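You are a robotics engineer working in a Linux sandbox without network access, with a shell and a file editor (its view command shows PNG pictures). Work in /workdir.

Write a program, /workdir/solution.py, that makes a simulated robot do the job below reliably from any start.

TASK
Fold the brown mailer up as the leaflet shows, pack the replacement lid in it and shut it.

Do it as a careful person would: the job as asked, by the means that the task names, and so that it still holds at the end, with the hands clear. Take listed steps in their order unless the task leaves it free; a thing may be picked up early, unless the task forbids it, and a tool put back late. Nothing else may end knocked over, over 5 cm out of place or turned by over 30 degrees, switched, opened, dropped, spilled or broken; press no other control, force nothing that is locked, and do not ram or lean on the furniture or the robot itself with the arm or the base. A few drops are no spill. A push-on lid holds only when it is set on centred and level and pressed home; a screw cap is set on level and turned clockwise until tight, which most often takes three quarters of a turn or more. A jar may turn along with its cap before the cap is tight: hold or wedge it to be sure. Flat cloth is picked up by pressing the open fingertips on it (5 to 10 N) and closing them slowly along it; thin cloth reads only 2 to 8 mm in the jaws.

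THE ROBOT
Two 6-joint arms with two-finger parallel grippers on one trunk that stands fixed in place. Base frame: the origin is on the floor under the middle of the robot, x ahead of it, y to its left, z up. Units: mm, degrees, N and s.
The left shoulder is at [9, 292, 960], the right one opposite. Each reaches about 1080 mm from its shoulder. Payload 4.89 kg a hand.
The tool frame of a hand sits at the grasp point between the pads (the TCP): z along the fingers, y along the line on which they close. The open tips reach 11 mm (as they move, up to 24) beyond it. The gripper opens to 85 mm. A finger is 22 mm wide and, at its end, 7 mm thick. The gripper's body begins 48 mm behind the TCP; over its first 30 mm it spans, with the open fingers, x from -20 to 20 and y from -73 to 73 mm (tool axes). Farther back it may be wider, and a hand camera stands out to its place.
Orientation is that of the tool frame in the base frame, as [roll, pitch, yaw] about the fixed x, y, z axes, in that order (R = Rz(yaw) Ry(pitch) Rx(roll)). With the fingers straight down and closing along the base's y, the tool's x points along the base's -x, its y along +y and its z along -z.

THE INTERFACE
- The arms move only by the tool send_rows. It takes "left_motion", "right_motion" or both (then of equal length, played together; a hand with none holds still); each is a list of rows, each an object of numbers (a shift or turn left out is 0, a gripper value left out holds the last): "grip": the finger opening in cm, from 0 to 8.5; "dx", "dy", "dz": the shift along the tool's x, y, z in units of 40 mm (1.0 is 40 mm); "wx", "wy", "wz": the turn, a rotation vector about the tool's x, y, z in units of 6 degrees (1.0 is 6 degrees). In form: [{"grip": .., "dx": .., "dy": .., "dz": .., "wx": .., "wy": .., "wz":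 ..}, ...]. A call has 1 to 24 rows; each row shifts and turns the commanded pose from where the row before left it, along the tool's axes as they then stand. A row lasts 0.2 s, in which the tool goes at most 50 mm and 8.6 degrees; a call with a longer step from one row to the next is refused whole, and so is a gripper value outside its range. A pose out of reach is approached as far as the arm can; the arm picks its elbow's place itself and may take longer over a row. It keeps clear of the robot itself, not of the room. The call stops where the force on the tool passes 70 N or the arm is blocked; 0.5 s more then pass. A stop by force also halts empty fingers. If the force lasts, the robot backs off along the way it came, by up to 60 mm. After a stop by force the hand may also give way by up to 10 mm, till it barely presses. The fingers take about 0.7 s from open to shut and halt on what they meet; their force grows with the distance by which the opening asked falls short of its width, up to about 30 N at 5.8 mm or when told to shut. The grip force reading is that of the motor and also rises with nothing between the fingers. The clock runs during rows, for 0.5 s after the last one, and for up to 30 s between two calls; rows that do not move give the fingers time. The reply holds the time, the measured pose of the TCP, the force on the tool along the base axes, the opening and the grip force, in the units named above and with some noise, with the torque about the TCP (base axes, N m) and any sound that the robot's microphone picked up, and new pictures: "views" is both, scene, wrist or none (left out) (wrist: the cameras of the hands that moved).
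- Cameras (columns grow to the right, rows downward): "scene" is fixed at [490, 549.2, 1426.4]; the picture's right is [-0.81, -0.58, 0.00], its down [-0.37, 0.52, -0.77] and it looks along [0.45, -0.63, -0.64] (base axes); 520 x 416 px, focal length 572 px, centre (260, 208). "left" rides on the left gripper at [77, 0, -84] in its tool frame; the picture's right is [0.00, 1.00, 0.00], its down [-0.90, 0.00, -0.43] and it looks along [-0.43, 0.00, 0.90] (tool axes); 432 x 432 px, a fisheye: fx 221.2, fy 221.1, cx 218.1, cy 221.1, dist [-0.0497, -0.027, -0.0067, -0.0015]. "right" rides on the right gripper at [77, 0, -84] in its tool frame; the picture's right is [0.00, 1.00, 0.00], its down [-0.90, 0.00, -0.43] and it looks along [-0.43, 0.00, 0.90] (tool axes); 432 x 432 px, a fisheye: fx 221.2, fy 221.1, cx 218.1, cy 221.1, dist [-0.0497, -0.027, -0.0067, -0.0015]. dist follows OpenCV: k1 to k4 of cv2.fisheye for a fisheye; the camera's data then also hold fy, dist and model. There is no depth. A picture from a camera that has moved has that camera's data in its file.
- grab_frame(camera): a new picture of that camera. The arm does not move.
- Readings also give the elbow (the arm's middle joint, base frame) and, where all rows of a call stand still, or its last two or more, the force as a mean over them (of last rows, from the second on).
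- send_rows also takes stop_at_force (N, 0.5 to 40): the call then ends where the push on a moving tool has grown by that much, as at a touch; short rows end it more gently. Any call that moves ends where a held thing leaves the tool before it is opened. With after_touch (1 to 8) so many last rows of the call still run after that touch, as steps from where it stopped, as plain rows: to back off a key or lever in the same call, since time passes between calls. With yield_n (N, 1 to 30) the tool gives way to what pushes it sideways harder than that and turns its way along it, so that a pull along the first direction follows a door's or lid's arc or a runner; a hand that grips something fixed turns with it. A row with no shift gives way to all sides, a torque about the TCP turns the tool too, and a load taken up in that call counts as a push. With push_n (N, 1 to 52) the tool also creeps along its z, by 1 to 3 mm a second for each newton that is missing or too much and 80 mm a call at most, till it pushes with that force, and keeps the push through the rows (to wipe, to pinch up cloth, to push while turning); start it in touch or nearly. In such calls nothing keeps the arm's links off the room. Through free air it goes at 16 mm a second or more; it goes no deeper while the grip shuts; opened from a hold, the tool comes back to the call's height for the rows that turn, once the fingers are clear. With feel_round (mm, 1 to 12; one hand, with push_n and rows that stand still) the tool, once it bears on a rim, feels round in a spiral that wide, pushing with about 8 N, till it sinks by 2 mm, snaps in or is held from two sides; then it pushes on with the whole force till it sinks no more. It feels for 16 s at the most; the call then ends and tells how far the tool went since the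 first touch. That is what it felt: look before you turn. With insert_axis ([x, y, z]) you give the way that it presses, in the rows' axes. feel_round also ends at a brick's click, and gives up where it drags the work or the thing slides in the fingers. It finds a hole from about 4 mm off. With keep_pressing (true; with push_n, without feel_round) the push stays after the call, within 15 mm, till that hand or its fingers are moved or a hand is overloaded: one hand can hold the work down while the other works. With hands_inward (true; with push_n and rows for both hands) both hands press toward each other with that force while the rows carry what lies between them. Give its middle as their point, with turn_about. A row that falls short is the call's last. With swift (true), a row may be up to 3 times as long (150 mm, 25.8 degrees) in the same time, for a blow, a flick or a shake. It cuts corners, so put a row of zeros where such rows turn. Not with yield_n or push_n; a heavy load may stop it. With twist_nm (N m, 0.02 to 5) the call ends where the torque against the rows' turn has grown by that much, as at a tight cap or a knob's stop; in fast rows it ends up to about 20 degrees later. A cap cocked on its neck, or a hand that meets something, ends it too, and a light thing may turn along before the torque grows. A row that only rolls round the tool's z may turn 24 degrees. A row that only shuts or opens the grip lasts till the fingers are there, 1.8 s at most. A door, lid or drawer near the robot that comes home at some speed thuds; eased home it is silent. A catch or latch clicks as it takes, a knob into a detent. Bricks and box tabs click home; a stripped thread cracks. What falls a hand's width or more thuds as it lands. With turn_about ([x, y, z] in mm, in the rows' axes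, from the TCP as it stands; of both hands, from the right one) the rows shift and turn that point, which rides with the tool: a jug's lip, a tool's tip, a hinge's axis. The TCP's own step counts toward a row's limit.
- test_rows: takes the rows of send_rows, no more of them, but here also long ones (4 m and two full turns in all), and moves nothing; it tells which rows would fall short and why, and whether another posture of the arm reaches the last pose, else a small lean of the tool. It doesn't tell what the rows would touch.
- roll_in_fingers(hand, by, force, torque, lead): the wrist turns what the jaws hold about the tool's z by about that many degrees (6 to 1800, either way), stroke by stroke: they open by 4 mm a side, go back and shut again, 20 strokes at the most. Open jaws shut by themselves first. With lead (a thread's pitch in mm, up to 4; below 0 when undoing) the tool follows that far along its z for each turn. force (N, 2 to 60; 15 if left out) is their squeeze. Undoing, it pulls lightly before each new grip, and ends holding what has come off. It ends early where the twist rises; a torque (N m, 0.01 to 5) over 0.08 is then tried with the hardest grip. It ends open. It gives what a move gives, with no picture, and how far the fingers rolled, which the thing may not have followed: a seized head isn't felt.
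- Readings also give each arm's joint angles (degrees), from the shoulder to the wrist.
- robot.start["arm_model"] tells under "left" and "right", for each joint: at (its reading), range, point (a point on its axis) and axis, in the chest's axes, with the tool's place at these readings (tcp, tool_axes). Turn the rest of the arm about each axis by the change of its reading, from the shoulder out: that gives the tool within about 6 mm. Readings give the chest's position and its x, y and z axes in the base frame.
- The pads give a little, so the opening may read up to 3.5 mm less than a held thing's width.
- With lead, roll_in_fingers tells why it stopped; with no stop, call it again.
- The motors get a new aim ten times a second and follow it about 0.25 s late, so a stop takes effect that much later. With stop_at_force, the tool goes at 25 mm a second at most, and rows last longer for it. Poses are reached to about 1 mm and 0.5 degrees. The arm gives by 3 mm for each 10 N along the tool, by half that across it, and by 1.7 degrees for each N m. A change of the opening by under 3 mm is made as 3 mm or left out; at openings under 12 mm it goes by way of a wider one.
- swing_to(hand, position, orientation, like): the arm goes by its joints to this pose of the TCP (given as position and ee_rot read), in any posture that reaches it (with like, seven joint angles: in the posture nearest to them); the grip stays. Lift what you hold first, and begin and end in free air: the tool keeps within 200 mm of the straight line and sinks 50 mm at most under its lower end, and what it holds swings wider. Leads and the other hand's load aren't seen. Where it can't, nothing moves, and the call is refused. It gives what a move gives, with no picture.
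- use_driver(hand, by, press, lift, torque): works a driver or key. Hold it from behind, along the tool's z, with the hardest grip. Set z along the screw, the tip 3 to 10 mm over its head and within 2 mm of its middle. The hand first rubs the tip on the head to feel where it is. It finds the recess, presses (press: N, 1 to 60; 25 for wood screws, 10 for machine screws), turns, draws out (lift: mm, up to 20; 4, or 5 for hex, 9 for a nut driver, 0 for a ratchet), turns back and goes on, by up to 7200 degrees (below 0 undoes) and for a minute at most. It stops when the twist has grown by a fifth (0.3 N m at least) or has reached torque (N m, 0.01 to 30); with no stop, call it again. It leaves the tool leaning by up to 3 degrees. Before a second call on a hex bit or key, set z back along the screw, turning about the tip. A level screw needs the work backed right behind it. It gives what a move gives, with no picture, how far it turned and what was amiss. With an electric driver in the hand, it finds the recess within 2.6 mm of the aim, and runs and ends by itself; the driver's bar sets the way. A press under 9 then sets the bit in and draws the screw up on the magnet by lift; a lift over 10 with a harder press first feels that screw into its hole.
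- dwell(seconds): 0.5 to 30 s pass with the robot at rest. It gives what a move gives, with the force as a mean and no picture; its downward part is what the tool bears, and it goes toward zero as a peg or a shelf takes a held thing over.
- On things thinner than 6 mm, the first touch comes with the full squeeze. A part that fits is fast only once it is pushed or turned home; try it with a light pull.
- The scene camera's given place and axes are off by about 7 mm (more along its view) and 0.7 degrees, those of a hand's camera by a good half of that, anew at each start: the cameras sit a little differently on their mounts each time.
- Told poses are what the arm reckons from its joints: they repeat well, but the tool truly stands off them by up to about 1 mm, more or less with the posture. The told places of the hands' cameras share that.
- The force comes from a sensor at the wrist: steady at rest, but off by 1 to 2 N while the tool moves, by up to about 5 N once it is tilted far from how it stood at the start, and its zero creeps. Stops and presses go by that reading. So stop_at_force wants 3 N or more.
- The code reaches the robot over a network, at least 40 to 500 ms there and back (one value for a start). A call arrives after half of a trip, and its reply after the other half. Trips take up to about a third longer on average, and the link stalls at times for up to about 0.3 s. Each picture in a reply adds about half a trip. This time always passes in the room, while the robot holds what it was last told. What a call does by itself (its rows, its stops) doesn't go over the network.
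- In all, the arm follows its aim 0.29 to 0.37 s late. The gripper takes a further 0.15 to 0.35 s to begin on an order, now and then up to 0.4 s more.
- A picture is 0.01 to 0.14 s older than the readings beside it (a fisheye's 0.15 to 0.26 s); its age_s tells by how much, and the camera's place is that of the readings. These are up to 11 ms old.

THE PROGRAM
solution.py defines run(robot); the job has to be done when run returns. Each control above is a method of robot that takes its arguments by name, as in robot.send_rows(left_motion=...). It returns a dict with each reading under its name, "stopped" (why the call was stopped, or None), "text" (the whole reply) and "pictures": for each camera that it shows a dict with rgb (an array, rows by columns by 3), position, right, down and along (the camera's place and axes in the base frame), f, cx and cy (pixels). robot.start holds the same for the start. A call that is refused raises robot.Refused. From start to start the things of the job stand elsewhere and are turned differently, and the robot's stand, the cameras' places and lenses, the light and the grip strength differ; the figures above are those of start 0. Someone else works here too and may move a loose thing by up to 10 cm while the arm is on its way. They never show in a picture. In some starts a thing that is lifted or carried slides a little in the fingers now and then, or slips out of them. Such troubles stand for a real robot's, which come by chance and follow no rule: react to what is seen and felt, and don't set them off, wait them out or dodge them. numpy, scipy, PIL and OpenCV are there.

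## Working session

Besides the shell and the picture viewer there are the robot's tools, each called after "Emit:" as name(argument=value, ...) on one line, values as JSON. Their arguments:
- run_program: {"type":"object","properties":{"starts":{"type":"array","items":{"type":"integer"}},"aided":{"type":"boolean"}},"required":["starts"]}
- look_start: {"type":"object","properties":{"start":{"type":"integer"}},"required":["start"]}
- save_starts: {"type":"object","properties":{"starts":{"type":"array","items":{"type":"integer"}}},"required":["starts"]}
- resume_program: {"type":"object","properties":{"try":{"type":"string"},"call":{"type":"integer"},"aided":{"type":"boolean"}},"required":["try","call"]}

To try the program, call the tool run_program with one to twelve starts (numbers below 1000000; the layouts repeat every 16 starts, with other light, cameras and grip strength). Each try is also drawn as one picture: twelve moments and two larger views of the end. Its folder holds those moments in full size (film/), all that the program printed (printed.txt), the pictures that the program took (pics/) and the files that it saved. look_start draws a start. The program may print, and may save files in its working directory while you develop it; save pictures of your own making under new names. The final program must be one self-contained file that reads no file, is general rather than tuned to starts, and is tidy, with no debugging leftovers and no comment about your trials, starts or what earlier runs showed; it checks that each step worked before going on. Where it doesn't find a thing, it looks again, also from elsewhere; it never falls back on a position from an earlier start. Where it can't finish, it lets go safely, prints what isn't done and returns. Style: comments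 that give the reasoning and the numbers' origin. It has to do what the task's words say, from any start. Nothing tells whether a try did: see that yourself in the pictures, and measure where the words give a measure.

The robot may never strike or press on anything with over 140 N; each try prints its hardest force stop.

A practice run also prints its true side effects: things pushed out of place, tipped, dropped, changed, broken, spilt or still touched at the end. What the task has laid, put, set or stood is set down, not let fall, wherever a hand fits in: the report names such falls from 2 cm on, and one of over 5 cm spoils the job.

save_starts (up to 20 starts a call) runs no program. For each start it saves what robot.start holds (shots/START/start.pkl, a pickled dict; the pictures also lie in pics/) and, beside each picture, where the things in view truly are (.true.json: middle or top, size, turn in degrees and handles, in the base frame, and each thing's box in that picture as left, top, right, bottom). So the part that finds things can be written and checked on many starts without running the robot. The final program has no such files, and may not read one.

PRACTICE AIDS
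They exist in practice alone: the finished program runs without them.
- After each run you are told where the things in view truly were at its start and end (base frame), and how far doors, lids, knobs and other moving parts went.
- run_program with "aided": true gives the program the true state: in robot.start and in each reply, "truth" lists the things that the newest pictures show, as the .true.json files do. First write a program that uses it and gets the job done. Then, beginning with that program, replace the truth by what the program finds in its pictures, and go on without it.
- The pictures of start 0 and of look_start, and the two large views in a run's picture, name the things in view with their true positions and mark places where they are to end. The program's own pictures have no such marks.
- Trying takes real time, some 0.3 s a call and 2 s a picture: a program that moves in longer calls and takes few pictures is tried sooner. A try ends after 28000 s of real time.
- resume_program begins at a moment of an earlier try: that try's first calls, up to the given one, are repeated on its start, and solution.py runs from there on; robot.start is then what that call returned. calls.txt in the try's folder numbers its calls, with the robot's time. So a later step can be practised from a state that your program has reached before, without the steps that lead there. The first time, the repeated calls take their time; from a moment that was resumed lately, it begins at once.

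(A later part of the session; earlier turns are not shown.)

```bash
cd /workdir && ls -la . src
```

```text
.:
total 92
drwxr-xr-x  9 agent agent 4096 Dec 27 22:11 .
drwxr-xr-x 22 root  root  4096 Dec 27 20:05 ..
drwxr-xr-x  2 agent agent 4096 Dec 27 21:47 __pycache__
-rw-r--r--  1 agent agent  792 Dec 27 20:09 cam.py
-rw-r--r--  1 agent agent 4200 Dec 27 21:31 chk.py
-rw-r--r--  1 agent agent 3840 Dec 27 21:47 dev.py
-rw-r--r--  1 agent agent 3911 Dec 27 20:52 devlib.py
-rw-r--r--  1 agent agent 3245 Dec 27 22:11 fake.py
-rw-r--r--  1 agent agent 2067 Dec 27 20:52 kin.py
-rwxr-xr-x  1 agent agent   95 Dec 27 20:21 lastlog
drwxr-xr-x  2 agent agent 4096 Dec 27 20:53 my
drwxr-xr-x  2 agent agent 4096 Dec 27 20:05 pics
drwxr-xr-x 30 agent agent 4096 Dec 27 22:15 runs
drwxr-xr-x 18 agent agent 4096 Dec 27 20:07 shots
-rw-r--r--  1 agent agent  508 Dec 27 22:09 solution.py
drwxr-xr-x  2 agent agent 4096 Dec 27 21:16 src
drwxr-xr-x  3 agent agent 4096 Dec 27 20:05 start0
-rw-r--r--  1 agent agent  498 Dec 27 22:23 t1.py
-rw-r--r--  1 agent agent  516 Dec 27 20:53 t2.py
-rw-r--r--  1 agent agent  475 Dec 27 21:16 t3.py

src:
total 52
drwxr-xr-x 2 agent agent  4096 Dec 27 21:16 .
drwxr-xr-x 9 agent agent  4096 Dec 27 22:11 ..
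-rw-r--r-- 1 agent agent  5326 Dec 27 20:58 a_geo.py
-rw-r--r-- 1 agent agent  4596 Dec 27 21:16 b2_push.py
-rw-r--r-- 1 agent agent  5557 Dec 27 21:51 b_motion.py
-rw-r--r-- 1 agent agent 18765 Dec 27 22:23 d_job.py
```

```bash
cd /workdir && cat src/a_geo.py src/b_motion.py
```

```text
"""Fold a roll-end mailer from its flat blank, pack the replacement lid and shut it.

Box frame: origin on the table under the middle of the base panel, x to the right,
y from the front wall to the lid, z up.  Units are mm, degrees and N.
"""
import cv2
import numpy as np
from scipy.optimize import least_squares
from scipy.spatial.transform import Rotation

X, Y, Z = np.eye(3)
TABLE = 740.0  # height of the table top


class Trouble(Exception):
    """A step could not be brought to its end."""


def vec(*v):
    return np.array(v, float)


def unit(v):
    return np.asarray(v, float) / np.linalg.norm(v)


def turn(axis, deg):
    return Rotation.from_rotvec(unit(axis) * np.radians(deg)).as_matrix()


def wrap(deg):
    return (deg + 180.0) % 360.0 - 180.0


def steps(a, b, step):
    """From a to b, both included, in equal steps no longer than step."""
    return np.linspace(a, b, int(np.ceil(abs(b - a) / step)) + 1)


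# ---------------------------------------------------------------- the blank

CARD = 3.0  # thickness; the creases turn about its middle
FRONT_Y, BACK_Y, LID_Y, FLAP_Y, FLAP_END = -56.5, 56.5, 114.7, 224.3, 276.0
SIDE_X, EAR_X, WING_X, TOP_X, INNER_X = 93.3, 89.8, 81.8, 151.4, 158.2


def _mirrored(half):
    return half + [(-x, y) for x, y in half[::-1]]


def _panels():
    """name: (parent, point on the crease, way out from it, convex outline), all as the blank lies flat.

    The outlines were measured on rectified close-ups of the blank.  A side's panels are named (part, +-1).
    """
    p = {
        'base': (None, None, None, _mirrored([(SIDE_X, FRONT_Y), (SIDE_X, BACK_Y)])),
        'front': ('base', (0, FRONT_Y), -Y, _mirrored([(90.5, -114.8), (90.5, FRONT_Y)])),
        'back': ('base', (0, BACK_Y), Y, _mirrored([(90.5, BACK_Y), (90.5, LID_Y)])),
        'lid': ('back', (0, LID_Y), Y, _mirrored([(83.2, LID_Y), (83.2, FLAP_Y)])),
        'flap': ('lid', (0, FLAP_Y), Y, _mirrored([(77.7, FLAP_Y), (77.7, 252), (75.9, 261.2), (70.7, 269),
                                                   (62.9, 274.2), (53.7, FLAP_END)])),
    }
    ear = [(EAR_X, 59), (140.5, 59), (143, 62), (143, 96.6), (118, 111), (EAR_X, 112.5)]
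    wing = [(WING_X, 116.3), (95, 120), (106.5, 128), (120, 143.6), (131.6, 163.3), (131.6, 200.6), (WING_X, 218.1)]
    for s in (1, -1):
        def side(outline, f=1):
            return [(s * x, f * y) for x, y in outline]

        def strip(x0, y0, x1, y1):
            return side([(x0, -y0), (x1, -y1), (x1, y1), (x0, y0)])

        p['front ear', s] = ('front', (s * EAR_X, -86), s * X, side(ear, -1))
        p['back ear', s] = ('back', (s * EAR_X, 86), s * X, side(ear))
        p['wing', s] = ('lid', (s * WING_X, 167), s * X, side(wing))
        p['outer', s] = ('base', (s * SIDE_X, 0), s * X, strip(SIDE_X, 57.7, TOP_X, 57.7))
        p['top', s] = (('outer', s), (s * TOP_X, 0), s * X, strip(TOP_X, 53.6, INNER_X, 53.5))
        p['inner', s] = (('top', s), (s * INNER_X, 0), s * X, strip(INNER_X, 53.5, 214.7, 51))
    return p


PANELS = _panels()


def placed(name, folds):
    """(Q, t) such that Q @ p + t is where the flat blank's point p of that panel is at these fold angles."""
    parent, point, out, _ = PANELS[name]
    if parent is None:
        return np.eye(3), np.zeros(3)
    Q, t = placed(parent, folds)
    own, pivot = turn(np.cross(out, Z), folds.get(name, 0.0)), vec(*point, CARD / 2)
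    return Q @ own, Q @ (pivot - own @ pivot) + t


def on_panel(name, folds, x, y, z=CARD / 2):
    Q, t = placed(name, folds)
    return Q @ vec(x, y, z) + t


def depth_in(outline, xy):
    """How far the points lie inside a convex outline; below 0 outside."""
    a = np.asarray(outline, float)
    edge = np.roll(a, -1, 0) - a
    normal = edge[:, ::-1] * [-1, 1] / np.linalg.norm(edge, axis=1)[:, None]
    normal *= np.sign(normal[0] @ (a.mean(0) - a[0]))
    return (xy @ normal.T - (a * normal).sum(1)).min(-1)


# ---------------------------------------------------------------- the gripper

def tip_length(opening):
    """How far the fingertips stand beyond the TCP: they swing on links of 57 mm."""
    return np.sqrt(57.15 ** 2 - (opening / 2 - 5) ** 2) - 33.3


def finger_points(opening):
    """Points on the long edges of the fingers' last 45 mm, in tool axes from the middle between the tips."""
    back = np.arange(0, 45, 0.5)
    thick = np.interp(back, [0, 5, 8, 38, 48], [6.5, 7, 13, 13, 30])
    wide = np.interp(back, [0, 2, 38, 45], [9.5, 11, 11, 13.5])
    return np.vstack([np.column_stack([sx * wide, sy * (opening / 2 + f * thick), -back])
                      for sx in (-1, 0, 1) for sy in (-1, 1) for f in (0, 1)])


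def leaning(lean, toward, camera):
    """Tool axes: fingers down, the hand leant by lean toward that level way, its camera on the side camera."""
    z = -(np.cos(np.radians(lean)) * Z + np.sin(np.radians(lean)) * unit(toward))
    x = unit(camera - z * (camera @ z))
    return np.column_stack([x, np.cross(z, x), z])


def pushing(name, folds, R, x, y):
    """Where the shut tips stand when they are under the point x, y of a panel and the fingers just bear on it."""
    Q, _ = placed(name, folds)
    points = finger_points(0) @ (Q.T @ R).T
    over = depth_in(PANELS[name][3], points[:, :2] + [x, y]) > 0
    return on_panel(name, folds, x, y, -points[over, 2].max())


# ---------------------------------------------------------------- moving the hands

class Frame:
    """A level frame on the table top."""

    def __init__(self, x=0.0, y=0.0, yaw=0.0):
        self.origin, self.yaw, self.axes = vec(x, y, TABLE), float(yaw), turn(Z, yaw)

    def out(self, p):
        return np.asarray(p, float) @ self.axes.T + self.origin

    def into(self, p):
        return (np.asarray(p, float) - self.origin) @ self.axes

    def moved(self, x=0.0, y=0.0, yaw=0.0):
        return Frame(*self.out([x, y, 0])[:2], self.yaw + yaw)


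class Hand:
    """One arm.  Its poses are those of the middle between the fingertips, in the job's current box frame."""

    def __init__(self, job, name):
        self.job, self.name = job, name
        self.opening = min(85.0, self.read('gripper_width'))
        self.sync()

    def read(self, what):
        return np.array(self.job.readings[f'{self.name}_{what}'], float)

    def measured(self):
        return self.read('position'), Rotation.from_euler('xyz', self.read('ee_rot'), degrees=True).as_matrix()

    def sync(self):
        """Rows are relative; an unloaded arm is where it was told to be, so its reading renews the bookkeeping."""
        self.aim = self.measured()

    def _in_box(self, pose):
        p, R = pose
        return self.job.box.into(p + R[:, 2] * tip_length(self.opening)), self.job.box.axes.T @ R

    @property
    def tip(self):
        return self._in_box(self.aim)[0]

    @property
    def axes(self):
        return self._in_box(self.aim)[1]

    @property
    def true_tip(self):
        return self._in_box(self.measured())[0]

    @property
    def force(self):
        return self.read('ft_force') @ self.job.box.axes

    def send(self, rows, **options):
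        return self.job.note(self.job.robot.send_rows(**{f'{self.name}_motion': rows}, **options))

    def follow(self, way, mm=8.0, deg=4.0, **options):
        """Goes through the (tip, axes[, opening]) of way at mm and deg a row; tells why it stopped, if it did."""
        box, (p, R), opening = self.job.box, self.aim, self.opening
        rows, after = [], []
        for tip, axes, *grip in way:
            opening = grip[0] if grip else opening
            R_end = box.axes @ axes
            p_end = box.out(tip) - R_end[:, 2] * tip_length(opening)
            spin = Rotation.from_matrix(R.T @ R_end).as_rotvec()
            n = max(1, int(np.ceil(max(np.linalg.norm(p_end - p) / mm, np.degrees(np.linalg.norm(spin)) / deg))))
            shift = (p_end - p) / n
            for _ in range(n):
                row = dict(zip(('dx', 'dy', 'dz', 'wx', 'wy', 'wz'),
                               map(float, [*R.T @ shift / 40, *np.degrees(spin) / n / 6])))
                if grip:
                    row['grip'] = opening / 10
                p, R = p + shift, R @ Rotation.from_rotvec(spin / n).as_matrix()
                rows.append(row)
                after.append(((p, R), opening))
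        for i in range(0, len(rows), 24):
            reply = self.send(rows[i:i + 24], **options)
            self.aim, self.opening = after[min(i + 24, len(rows)) - 1]
            if reply['stopped']:
                self.sync()
                return reply['stopped']
        return None

    def work(self, way, mm=8.0, deg=4.0):
        """Like follow, where a stop means that something is in the way."""
        stopped = self.follow(way, mm, deg)
        if stopped and 'left the tool' not in stopped:
            raise Trouble(f'the {self.name} hand was stopped: {stopped}')

    def travel(self, *way):
        """Through free air to the last pose of way, with a check and a trim of where the hand has come to."""
        tip, axes = way[-1][:2]
        self.work([*way, (tip, axes)], 40, 8)
        for _ in range(3):
            self.sync()
            off = np.linalg.norm(self.tip - tip)
            if off < 0.5:
                return
            self.work([(tip, axes)] * 2, 20, 4)
        self.sync()
        if np.linalg.norm(self.tip - tip) > 3:
            raise Trouble(f'the {self.name} hand cannot reach its place')

    def shift(self, by, mm=8.0):
        self.work([(self.tip + by, self.axes)], mm)

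    def grip(self, opening):
        self.send([{'grip': opening / 10}] * 4)
        self.opening = opening
        return float(self.read('gripper_width'))

    def feel(self, by, force=3.0):
        """Creeps by that much at most; True if it touched something on the way."""
        return bool(self.follow([(self.tip + by, self.axes)], 2.0, stop_at_force=force))

    def bear(self, way, force, limit):
        """Steps along way until the resting hand pushes that much harder; False if limit mm did not get it there."""
        before, gone = self.force, 0.0
        while gone < limit:
            missing = force - (before - self.force) @ way
            if missing < 0.6:
                return True
            step = min(0.45 * missing, 3.0)  # the arm and fingers give by about 0.45 mm a newton
            self.shift(step * way)
            gone += step
        return False

    def pressing_way(self):
        """The arm is stiffest along the tool: a leaning hand has to creep a little backward to push straight down."""
        return unit(-Z - 0.25 * self.axes[:, 2] * [1, 1, 0])

    def press(self, force):
        """Bears down with that force until this hand is moved again."""
        way = self.axes.T @ self.pressing_way()
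        self.send([{}] * 5, push_n=force, keep_pressing=True, insert_axis=[float(v) for v in way])
        self.sync()
```

```bash
cd /workdir && cat src/d_job.py
```

```text
# ---------------------------------------------------------------- the job

BENCH_DEPTH = 35.0  # the base's middle lies this far behind the table's edge, so that 22 mm of the side walls overhang
ITEM_WIDTH = 59.0


class Job:
    def __init__(self, robot):
        self.robot, self.readings, self.box = robot, dict(robot.start), Frame()
        self.hands = {-1: Hand(self, 'left'), 1: Hand(self, 'right')}
        self.m = -1  # the side of the arm that is nearer to the work
        self.folds = {}

    def note(self, reply):
        self.readings.update(reply)
        return reply

    def mark(self, what):
        pass

    @property
    def near(self):
        return self.hands[self.m]

    @property
    def far(self):
        return self.hands[-self.m]

    def arm_base(self, s):
        """The place of the arm's first, upright axis."""
        return vec(*self.robot.start['arm_model'][self.hands[s].name]['point'][0][:2], TABLE)

    def reach(self, s, point):
        return np.linalg.norm(np.asarray(point)[..., :2] - self.arm_base(s)[:2], axis=-1)

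    def toward_arm(self, s, point):
        return unit((self.box.into(self.arm_base(s)) - point) * [1, 1, 0])

    def rest(self, s):
        """Takes a hand up and out of the other's way."""
        base = self.box.into(self.arm_base(s))
        way = unit(self.box.into(self.bench.origin) - base)
        place = base + (500 * turn(Z, -35 * s) @ way if s == self.m else 560 * way)
        self.hands[s].travel((place + 280 * Z, leaning(0, Y, self.toward_arm(s, place))))

    # ------------------------------------------------------------ bringing the blank to the table's edge

    def place_blank(self):
        """Pushes the blank by its edges until it lies at the bench frame."""
        bases = {s: self.bench.into(self.arm_base(s))[:2] for s in self.hands}
        deepest, pusher = None, self.m
        for _ in range(22):
            pose = vec(*self.bench.into(self.box.origin)[:2], wrap(self.box.yaw - self.bench.yaw))
            self.mark(f'push from {pose}')
            if abs(pose[0]) < 22 and abs(pose[1]) + 2.4 * abs(pose[2]) < 5.5:
                return
            item = self.bench.into(self.item.origin)[:2]
            # The leaflet stands somewhere behind: the blank goes no deeper than it has lain.
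            deepest = deepest or max(carried(pose, RIM)[:, 1].max(), FLAP_END + 50) + 8
            room = min(65.0, gap_to_blank(pose, item) - 3)

            def fingers(start):
                return carried(start, PUSH_POINTS), carried(chained(start, PUSH_STEPS[:, 1]), PUSH_POINTS)

            def reaches(s, start):
                far = np.linalg.norm(np.array(fingers(start)) - bases[s], axis=-1)
                return (far.min(0) > 340) & (far.max(0) < 900)

            def allowed(start):
                poses, (first, last) = chained(start, PUSH_STEPS), fingers(start)
                fine = (carried(poses[..., None, :], RIM)[..., 1].max(-1) < deepest)
                fine &= carried(poses, MIDDLE)[..., 1] > 25 - BENCH_DEPTH + 35
                fine &= gap_to_blank(poses, item) > room
                on_or_off = (first[:, 1] > 15 - BENCH_DEPTH) | (last[:, 1] < -25 - BENCH_DEPTH)
                return (fine.all(-1) & on_or_off & (np.linalg.norm(first - item, axis=-1) > 80)
                        & (reaches(1, start) | reaches(-1, start)))

            i = plan_push(pose, allowed)
            if i is None:
                break
            if not reaches(pusher, pose)[i] or (pusher != self.m and reaches(self.m, pose)[i]):
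                self.rest(pusher)
                pusher = -pusher
            self.push_blank(pusher, *PUSHES[i])
            self.find_flat_blank(pusher)
        raise Trouble('the blank could not be slid to the edge of the table')

    def push_blank(self, s, edge, skew, length):
        hand, point, inward = self.hands[s], vec(*edge[:2], 0.4), vec(*heading(edge[2]), 0)
        # One of the shut fingers' four flat sides faces the edge: the one that leaves the camera toward the arm.
        k = max(range(4), key=lambda k: turn(Z, 90 * k) @ inward @ self.toward_arm(s, point))
        R = leaning(0, Y, turn(Z, 90 * k) @ inward)
        tip = point - inward * (6.5 if k % 2 else 11)
        start = tip - 9 * inward
        hand.travel((start + 110 * Z, R, 0), (start + 12 * Z, R))
        if hand.feel(-11 * Z, 3) and hand.true_tip[2] > 1.8:
            hand.shift(110 * Z, 30)  # it has come down on the blank, which is not where it was
            return
        way = [(tip, R)]
        for n in steps(0, length, 12)[1:]:
            step = slide(edge, skew, n)
            way.append((np.append(carried(step, tip), tip[2]), turn(Z, step[2]) @ R))
        hand.work(way, 8, 3)
        end, R = way[-1]
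        clear = end - 5 * turn(Z, step[2]) @ inward
        hand.work([(clear, R), (clear + 110 * Z, R)], 30)

    # ------------------------------------------------------------ the replacement lid

    def take_item(self, s, lean):
        """Takes the lid by its round wall, across its lever, and lifts it."""
        hand = self.hands[s]
        middle = self.box.into(self.item.origin)
        lever = turn(Z, self.item.yaw - self.box.yaw) @ X
        ways = [turn(Z, a) @ self.toward_arm(s, middle) for a in (0, 15, -15, 30, -30, 45, -45)]
        way = next(w for w in ways if abs(w @ lever) > 0.6)
        R = leaning(lean, way, way)
        tip = middle + (3 + 11 * np.sin(np.radians(lean))) * Z - way * 8 * np.tan(np.radians(lean))
        hand.travel((tip + 100 * Z, R, 85), (tip, R))
        hand.work([(tip, R, ITEM_WIDTH - 7)] * 6)
        width = float(hand.read('gripper_width'))
        self.mark(f'item gripped {width}')
        held = R.T @ (middle - tip), R.T
        hand.shift(110 * Z, 20)
        return held

    def put_item(self, s, held, place, R):
        hand = self.hands[s]
        tip = place - R @ held[0]
        hand.work([(tip + 110 * Z, R)], 25, 6)
        hand.travel((tip + 7 * Z, R))
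        hand.feel(-14 * Z, 3)
        hand.work([(hand.tip, R, ITEM_WIDTH + 14)] * 5)
        hand.sync()
        hand.shift(-120 * R[:, 2], 25)

    def park_item(self):
        """Sets the lid aside if it lies where the blank has to go."""
        pose = vec(*self.bench.into(self.box.origin)[:2], wrap(self.box.yaw - self.bench.yaw))
        item = self.bench.into(self.item.origin)[:2]
        gaps = gap_to_blank(np.outer(steps(0, 1, 0.1), pose), item)
        if gaps[0] > 100 and gaps.min() > gaps[-1] - 1:
            return
        if gaps.min() > 100:
            return
        held = self.take_item(self.m, 0)
        place = self.box.into(self.bench.out([-self.m * 250, 225, 0]))
        self.put_item(self.m, held, place, self.near.axes)
        self.find_item(self.m)

    # ------------------------------------------------------------ folding

    def hold_base(self, s, x, y, R, force=32):
        """Sets the shut fingers on the base panel and keeps it pressed to the table."""
        hand = self.hands[s]
        tip = vec(x, y, CARD - (finger_points(0) @ R.T)[:, 2].min())
        hand.travel((tip + 8 * Z - 110 * R[:, 2], R, 0), (tip + 8 * Z, R))
        if not hand.feel(-16 * Z, 4):
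            raise Trouble('the base panel was not felt')
        hand.press(force)

    def let_go_base(self, s):
        hand = self.hands[s]
        hand.shift(-22 * hand.pressing_way(), 5)
        hand.sync()
        hand.shift(-110 * hand.axes[:, 2], 30)
        self.rest(s)

    def sweep(self, s, name, way, back_to):
        """Folds a panel along the poses of way, holds it while the crease sets and eases it back."""
        self.hands[s].work(way)
        self.note(self.robot.dwell(seconds=9))
        self.mark(f'{name} held')
        self.hands[s].work(way[:back_to:-1], 15)

    def overfold(self, s, name, R, x, y, first, last):
        """Folds the front or back wall far past upright, so that it springs back to upright.

        From 135 degrees on the ears bear on the side walls and have to be bent back.  That takes some 20 N,
        under which the arm gives, so the last part goes by the measured pose.
        """
        hand, angles = self.hands[s], steps(first, last, 6)
        way = [(pushing(name, {name: a}, R, x, y), R) for a in angles]
        hand.work(way)
        down = placed(name, {name: last})[0] @ Z
        for _ in range(6):
            missing = min((way[-1][0] - hand.true_tip) @ down, 0.4 * (30 + hand.force @ down))
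            hand.work([(hand.tip + 0.7 * missing * down, R)] * 8, 3)
        self.mark(f'{name} held {hand.true_tip} {way[-1][0]}')
        return [pose for pose, a in zip(way, angles) if a > 72][::-1]

    def pinch_flap(self, x):
        """Gets the flap, which lies flat on the table, upright between the fingers; False if it slipped away."""
        hand, R = self.near, leaning(7, Y, self.m * X)  # at 7 degrees the inner finger clears the card
        crease, outward = vec(x, FLAP_Y, 0), R[:, 1] * np.sign(R[1, 1])

        def arc(start, angle, rise):
            """The flap's edge sticks to the pad, so the hand has to go round the crease with it."""
            arm = vec(0, FLAP_END - FLAP_Y, 0) if rise else start + hand.opening / 2 * outward - crease
            arm = turn(X, rise) @ arm
            hand.work([(start + turn(X, a) @ arm - arm, R) for a in steps(0, angle, 5)], 2)

        # First the very tip, riding on the table, lifts the edge and leaves the flap ajar.
        start = vec(x, FLAP_END + 7, 8) - 15 * outward
        hand.travel((start + 100 * Z, R, 30), (start, R))
        if not hand.feel(-14 * Z, 4):
            raise Trouble('the table was not felt')
        hand.shift(-0.3 * Z)
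        if hand.bear(-Y, 9, 22):
            self.mark('edge')
            arc(hand.tip, 55, 0)
            self.note(self.robot.dwell(seconds=3))
            self.mark('flap lifted')
        # Then the middle of the pad takes it further, and shutting the fingers sets it upright.
        start = vec(x, FLAP_END + 8, 4) - 28 * outward
        hand.travel((vec(x, FLAP_END - 18, 52), R), (start + 55 * Z, R, 56), (start, R))
        if hand.bear(-Y, 3.5, 24):
            self.mark('edge 2')
            arc(hand.tip, 38, 20)
            self.mark('flap up')
            tip = crease + R[:, 2] / R[2, 2] * (hand.tip[2] - 3)
            hand.work([(tip, R, 30)] * 3 + [(tip, R, 0)] * 5)
            self.mark('flap gripped')
            if hand.read('gripper_width') > 1.5:
                return True
        hand.work([(hand.tip + 60 * Z, R, 30)], 10)
        return False

    def pull_up_back(self):
        """Swings the pinched flap over the back crease with a light pull, which keeps the lid in line."""
        hand, hinge = self.near, vec(self.near.tip[0], BACK_Y, CARD / 2)
        held = (hand.tip[2] - CARD / 2) / -hand.axes[2, 2]
        radius, rest = hand.tip[1] + held * hand.axes[1, 2] - BACK_Y, hand.force * [0, 0, 1]

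        def pose(angle):
            R = leaning(7 - angle / 8, Y, self.m * X)
            return hinge + radius * turn(X, angle) @ Y - held * R[:, 2], R

        for angle in range(0, 120, 15):
            pull = (rest - hand.force) @ turn(X, angle) @ Y
            radius += np.clip(0.5 * (3.5 - pull), -4, 1.2)
            hand.work([pose(angle + a) for a in (5, 10, 15)], 10)
        self.note(self.robot.dwell(seconds=7))
        self.mark(f'chain {pull:.1f} {radius:.1f}')
        hand.work([pose(a) for a in steps(115, 80, 10)], 15)
        hand.grip(40)
        hand.sync()
        hand.shift(45 * Z, 20)

    def raise_back(self):
        m, hand = self.m, self.near
        way = unit(self.toward_arm(-m, 0 * Z) - Y)
        self.hold_base(-m, -m * 15, -5, leaning(55, way, way))
        if not any(self.pinch_flap(x) for x in (0, 25, -25, 0)):
            raise Trouble('the flap could not be lifted off the table')
        self.pull_up_back()
        self.mark('chain free')
        R = leaning(32, Y, m * X)
        hand.travel((vec(m * 60, 150, 265), leaning(0, Y, m * X), 0), (vec(m * 60, 235, 200), leaning(5, Y, m * X)),
                    (vec(m * 20, 215, 60), leaning(18, Y, m * X)), (vec(m * 20, 120, 35), R))
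        back = self.overfold(m, 'back', R, m * 20, BACK_Y + 45, 60, 154)
        hand.work(back + [(vec(m * 20, 100, 50), R)], 15)
        self.mark('back done')
        hand.travel((vec(m * 60, 140, 60), R), (vec(m * 220, 130, 200), leaning(10, Y, m * X)))
        self.rest(m)
        self.let_go_base(-m)

    def raise_front(self):
        m, hand = self.m, self.far
        self.hold_base(m, m * 45, 24, leaning(30, vec(m, -0.6, 0), -Y))
        R, x, y = leaning(45, -Y, -Y), -m * 40, FRONT_Y - 45
        first = pushing('front', {}, R, x, y)
        hand.travel((first + vec(0, -45, 60), R, 0), (first + vec(0, -45, -3), R), (first + vec(0, 0, -3), R))
        back = self.overfold(-m, 'front', R, x, y, 0, 152)
        hand.work(back + [(back[-1][0] - 60 * R[:, 2], R)], 15)
        self.mark('front done')
        self.rest(-m)
        self.let_go_base(m)

    def worker(self, side):
        """The hand that can lean out over that side: its own, unless that arm is at full stretch already."""
        return side if self.reach(side, self.box.origin) < 905 else -side

    def steady_base(self, s, x):
        """Hand s holds the base down, from over the front wall."""
        self.hold_base(s, x, 20, leaning(38, -Y, -Y))

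    def fold_ears(self, side):
        s = self.worker(side)
        hand, mirror = self.hands[s], vec(side, 1, 1)

        def axes(lean, toward, camera=-100):
            return leaning(lean, mirror * [*heading(toward), 0], mirror * [*heading(camera), 0])

        def pose(x, y, z, *tilt):
            return vec(x, y, z) * mirror, axes(*tilt)

        def on_ear(wall, y, angle, *tilt):
            name, R = (f'{wall} ear', side), axes(*tilt)
            # Past 90 degrees the push leans the wall outward a little.
            return pushing(name, {wall: np.interp(angle, [90, 150], [89, 81]), name: angle}, R, side * 127, y), R

        waiting = pose(160, -20, 270, 20, 0, -80)
        hand.travel((*waiting, 0))
        self.steady_base(-s, -side * (45 if side == self.m else 70))  # the far side's ears come first
        tilt = 15 if s == side == self.m else 28, 10, -63  # the near arm is folded up tightly on its own side
        hand.travel(pose(150, -60, 130, *tilt), pose(152, -95, 70, *tilt), pose(140, -106, 30, *tilt),
                    pose(118, -106, 20, *tilt))
        self.sweep(s, 'front ear', [on_ear('front', -78, a, *tilt) for a in steps(-32, 154, 8)], 13)
        self.mark('front ear done')
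        # The hand's lean swings round with the back ear, so that the knuckles pass the wing above it.
        hand.travel(pose(140, -30, 100, 25, 0), pose(168, 30, 90, 25, 0), pose(168, 70, 50, 30, 10),
                    pose(160, 106, 26, 34, 22), pose(122, 104, 22, 40, 25))
        self.sweep(s, 'back ear', [on_ear('back', 78, a, np.interp(a, [70, 130], [40, 28]),
                                          np.interp(a, [0, 60, 130], [25, -5, -35])) for a in steps(-32, 154, 8)], 13)
        hand.work([pose(135, 15, 60, 30, -5), pose(150, -10, 120, 22, 0)], 15)
        self.mark('back ear done')
        hand.travel(waiting)
        self.let_go_base(-s)
        self.rest(s)

    def square_walls(self):
        """Sets the front and back walls upright between the two hands: a crease stays where it is put within 15 degrees."""
        way = unit(self.toward_arm(-self.m, 0 * Z) - Y)
        jobs = [(self.far, 'front', -1, leaning(35, way, -Y)), (self.near, 'back', 1, leaning(30, Y, self.m * X))]
        ends = [pushing(name, {name: 88.5}, R, 0, way * (BACK_Y + 42)) for _, name, way, R in jobs]
        self.near.travel((vec(self.m * 220, 130, 170), leaning(20, Y, self.m * X), 0))
        for (hand, _, way, R), end in zip(jobs, ends):
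            hand.travel((end + vec(0, way * 55, 50), R, 0), (end + way * 22 * Y, R))
        for gap in (10, 5, 2, 0):
            for (hand, _, way, R), end in zip(jobs, ends):
                hand.work([(end + way * gap * Y, R)], 3)
        self.mark('squared')
        for (hand, _, way, R), end in zip(jobs, ends):
            hand.work([(end + way * 15 * Y, R)], 4)
        for (hand, _, way, R), end in zip(jobs, ends):
            hand.travel((end + vec(0, way * 55, 50), R))
        self.near.travel((vec(self.m * 220, 130, 170), leaning(20, Y, self.m * X)))
        self.rest(1)
        self.rest(-1)

    def raise_side(self, side):
        hand, name, R = self.hands[side], ('outer', side), leaning(38, -Y, -Y)
        first = pushing(name, {}, R, side * 135, -57)
        waiting = first + vec(0, -20, 130), leaning(28, -Y, -Y)
        hand.travel((*waiting, 0))
        self.steady_base(-side, -side * 30)
        hand.travel((first + vec(0, -25, 30), R), (first + vec(0, -20, -3), R), (first - 3 * Z, R))
        self.sweep(side, name, [(pushing(name, {name: a}, R, side * 135, -57), R) for a in steps(0, 90, 6)], 5)
        hand.shift(-28 * Y, 15)
        self.mark('outer done')
        hand.travel(waiting)
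        self.let_go_base(-side)
        self.rest(side)

    def roll_side(self, side, second):
        s = self.worker(side)
        hand, opening = self.hands[s], 46.0

        def pose(x, z, lean, at, width=opening):
            """The inner (at = -1) or outer (at = 1) pad's tip at x, z."""
            across = vec(np.cos(np.radians(lean)), 0, -np.sin(np.radians(lean)))
            return (vec(x, 0, z) - at * width / 2 * across) * [side, 1, 1], leaning(lean, side * X, -Y), width

        waiting = pose(150, 270, 12, -1)
        hand.travel(waiting)
        if second:
            self.grip_wall(-s, -side)
        else:
            self.steady_base(-s, -side * 45)
        hand.travel(pose(203, 150, 10, -1), pose(203, 68, 10, -1))
        hand.work([pose(*p, -1) for p in ((175, 82, 14), (150, 93, 20), (125, 100, 26), (101, 101, 30))])
        self.mark('chain upright')
        hand.work([pose(x, z, 30, -1) for x, z in ((85, 101), (70, 95), (60, 82), (56, 66))], 5)
        self.mark('inner level')
        hand.work([pose(95.5, z, lean, 1) for z, lean in ((42, 30), (32, 22), (22, 14))], 4, 2)
        self.mark('inner down')
        for width, lean in ((38, 11), (30, 8), (24, 5), (18, 3), (12, 2)):
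            hand.work([pose(95.5, 22, lean, 1, width)[:2] + (hand.opening,)] * 2 + [pose(95.5, 22, lean, 1, width)] * 3)
            self.mark(f'width {width}')
        hand.work([(vec(side * 90, 0, 22), hand.axes, 0)] * 5)
        self.mark('pinched')
        hand.work([(vec(side * 90, 0, 22), hand.axes, 30)] * 5)
        hand.work([pose(115, 75, 8, 1, 30)], 15)
        self.mark('let go')
        hand.travel(waiting)
        self.let_go_base(-s)
        self.rest(s)
```

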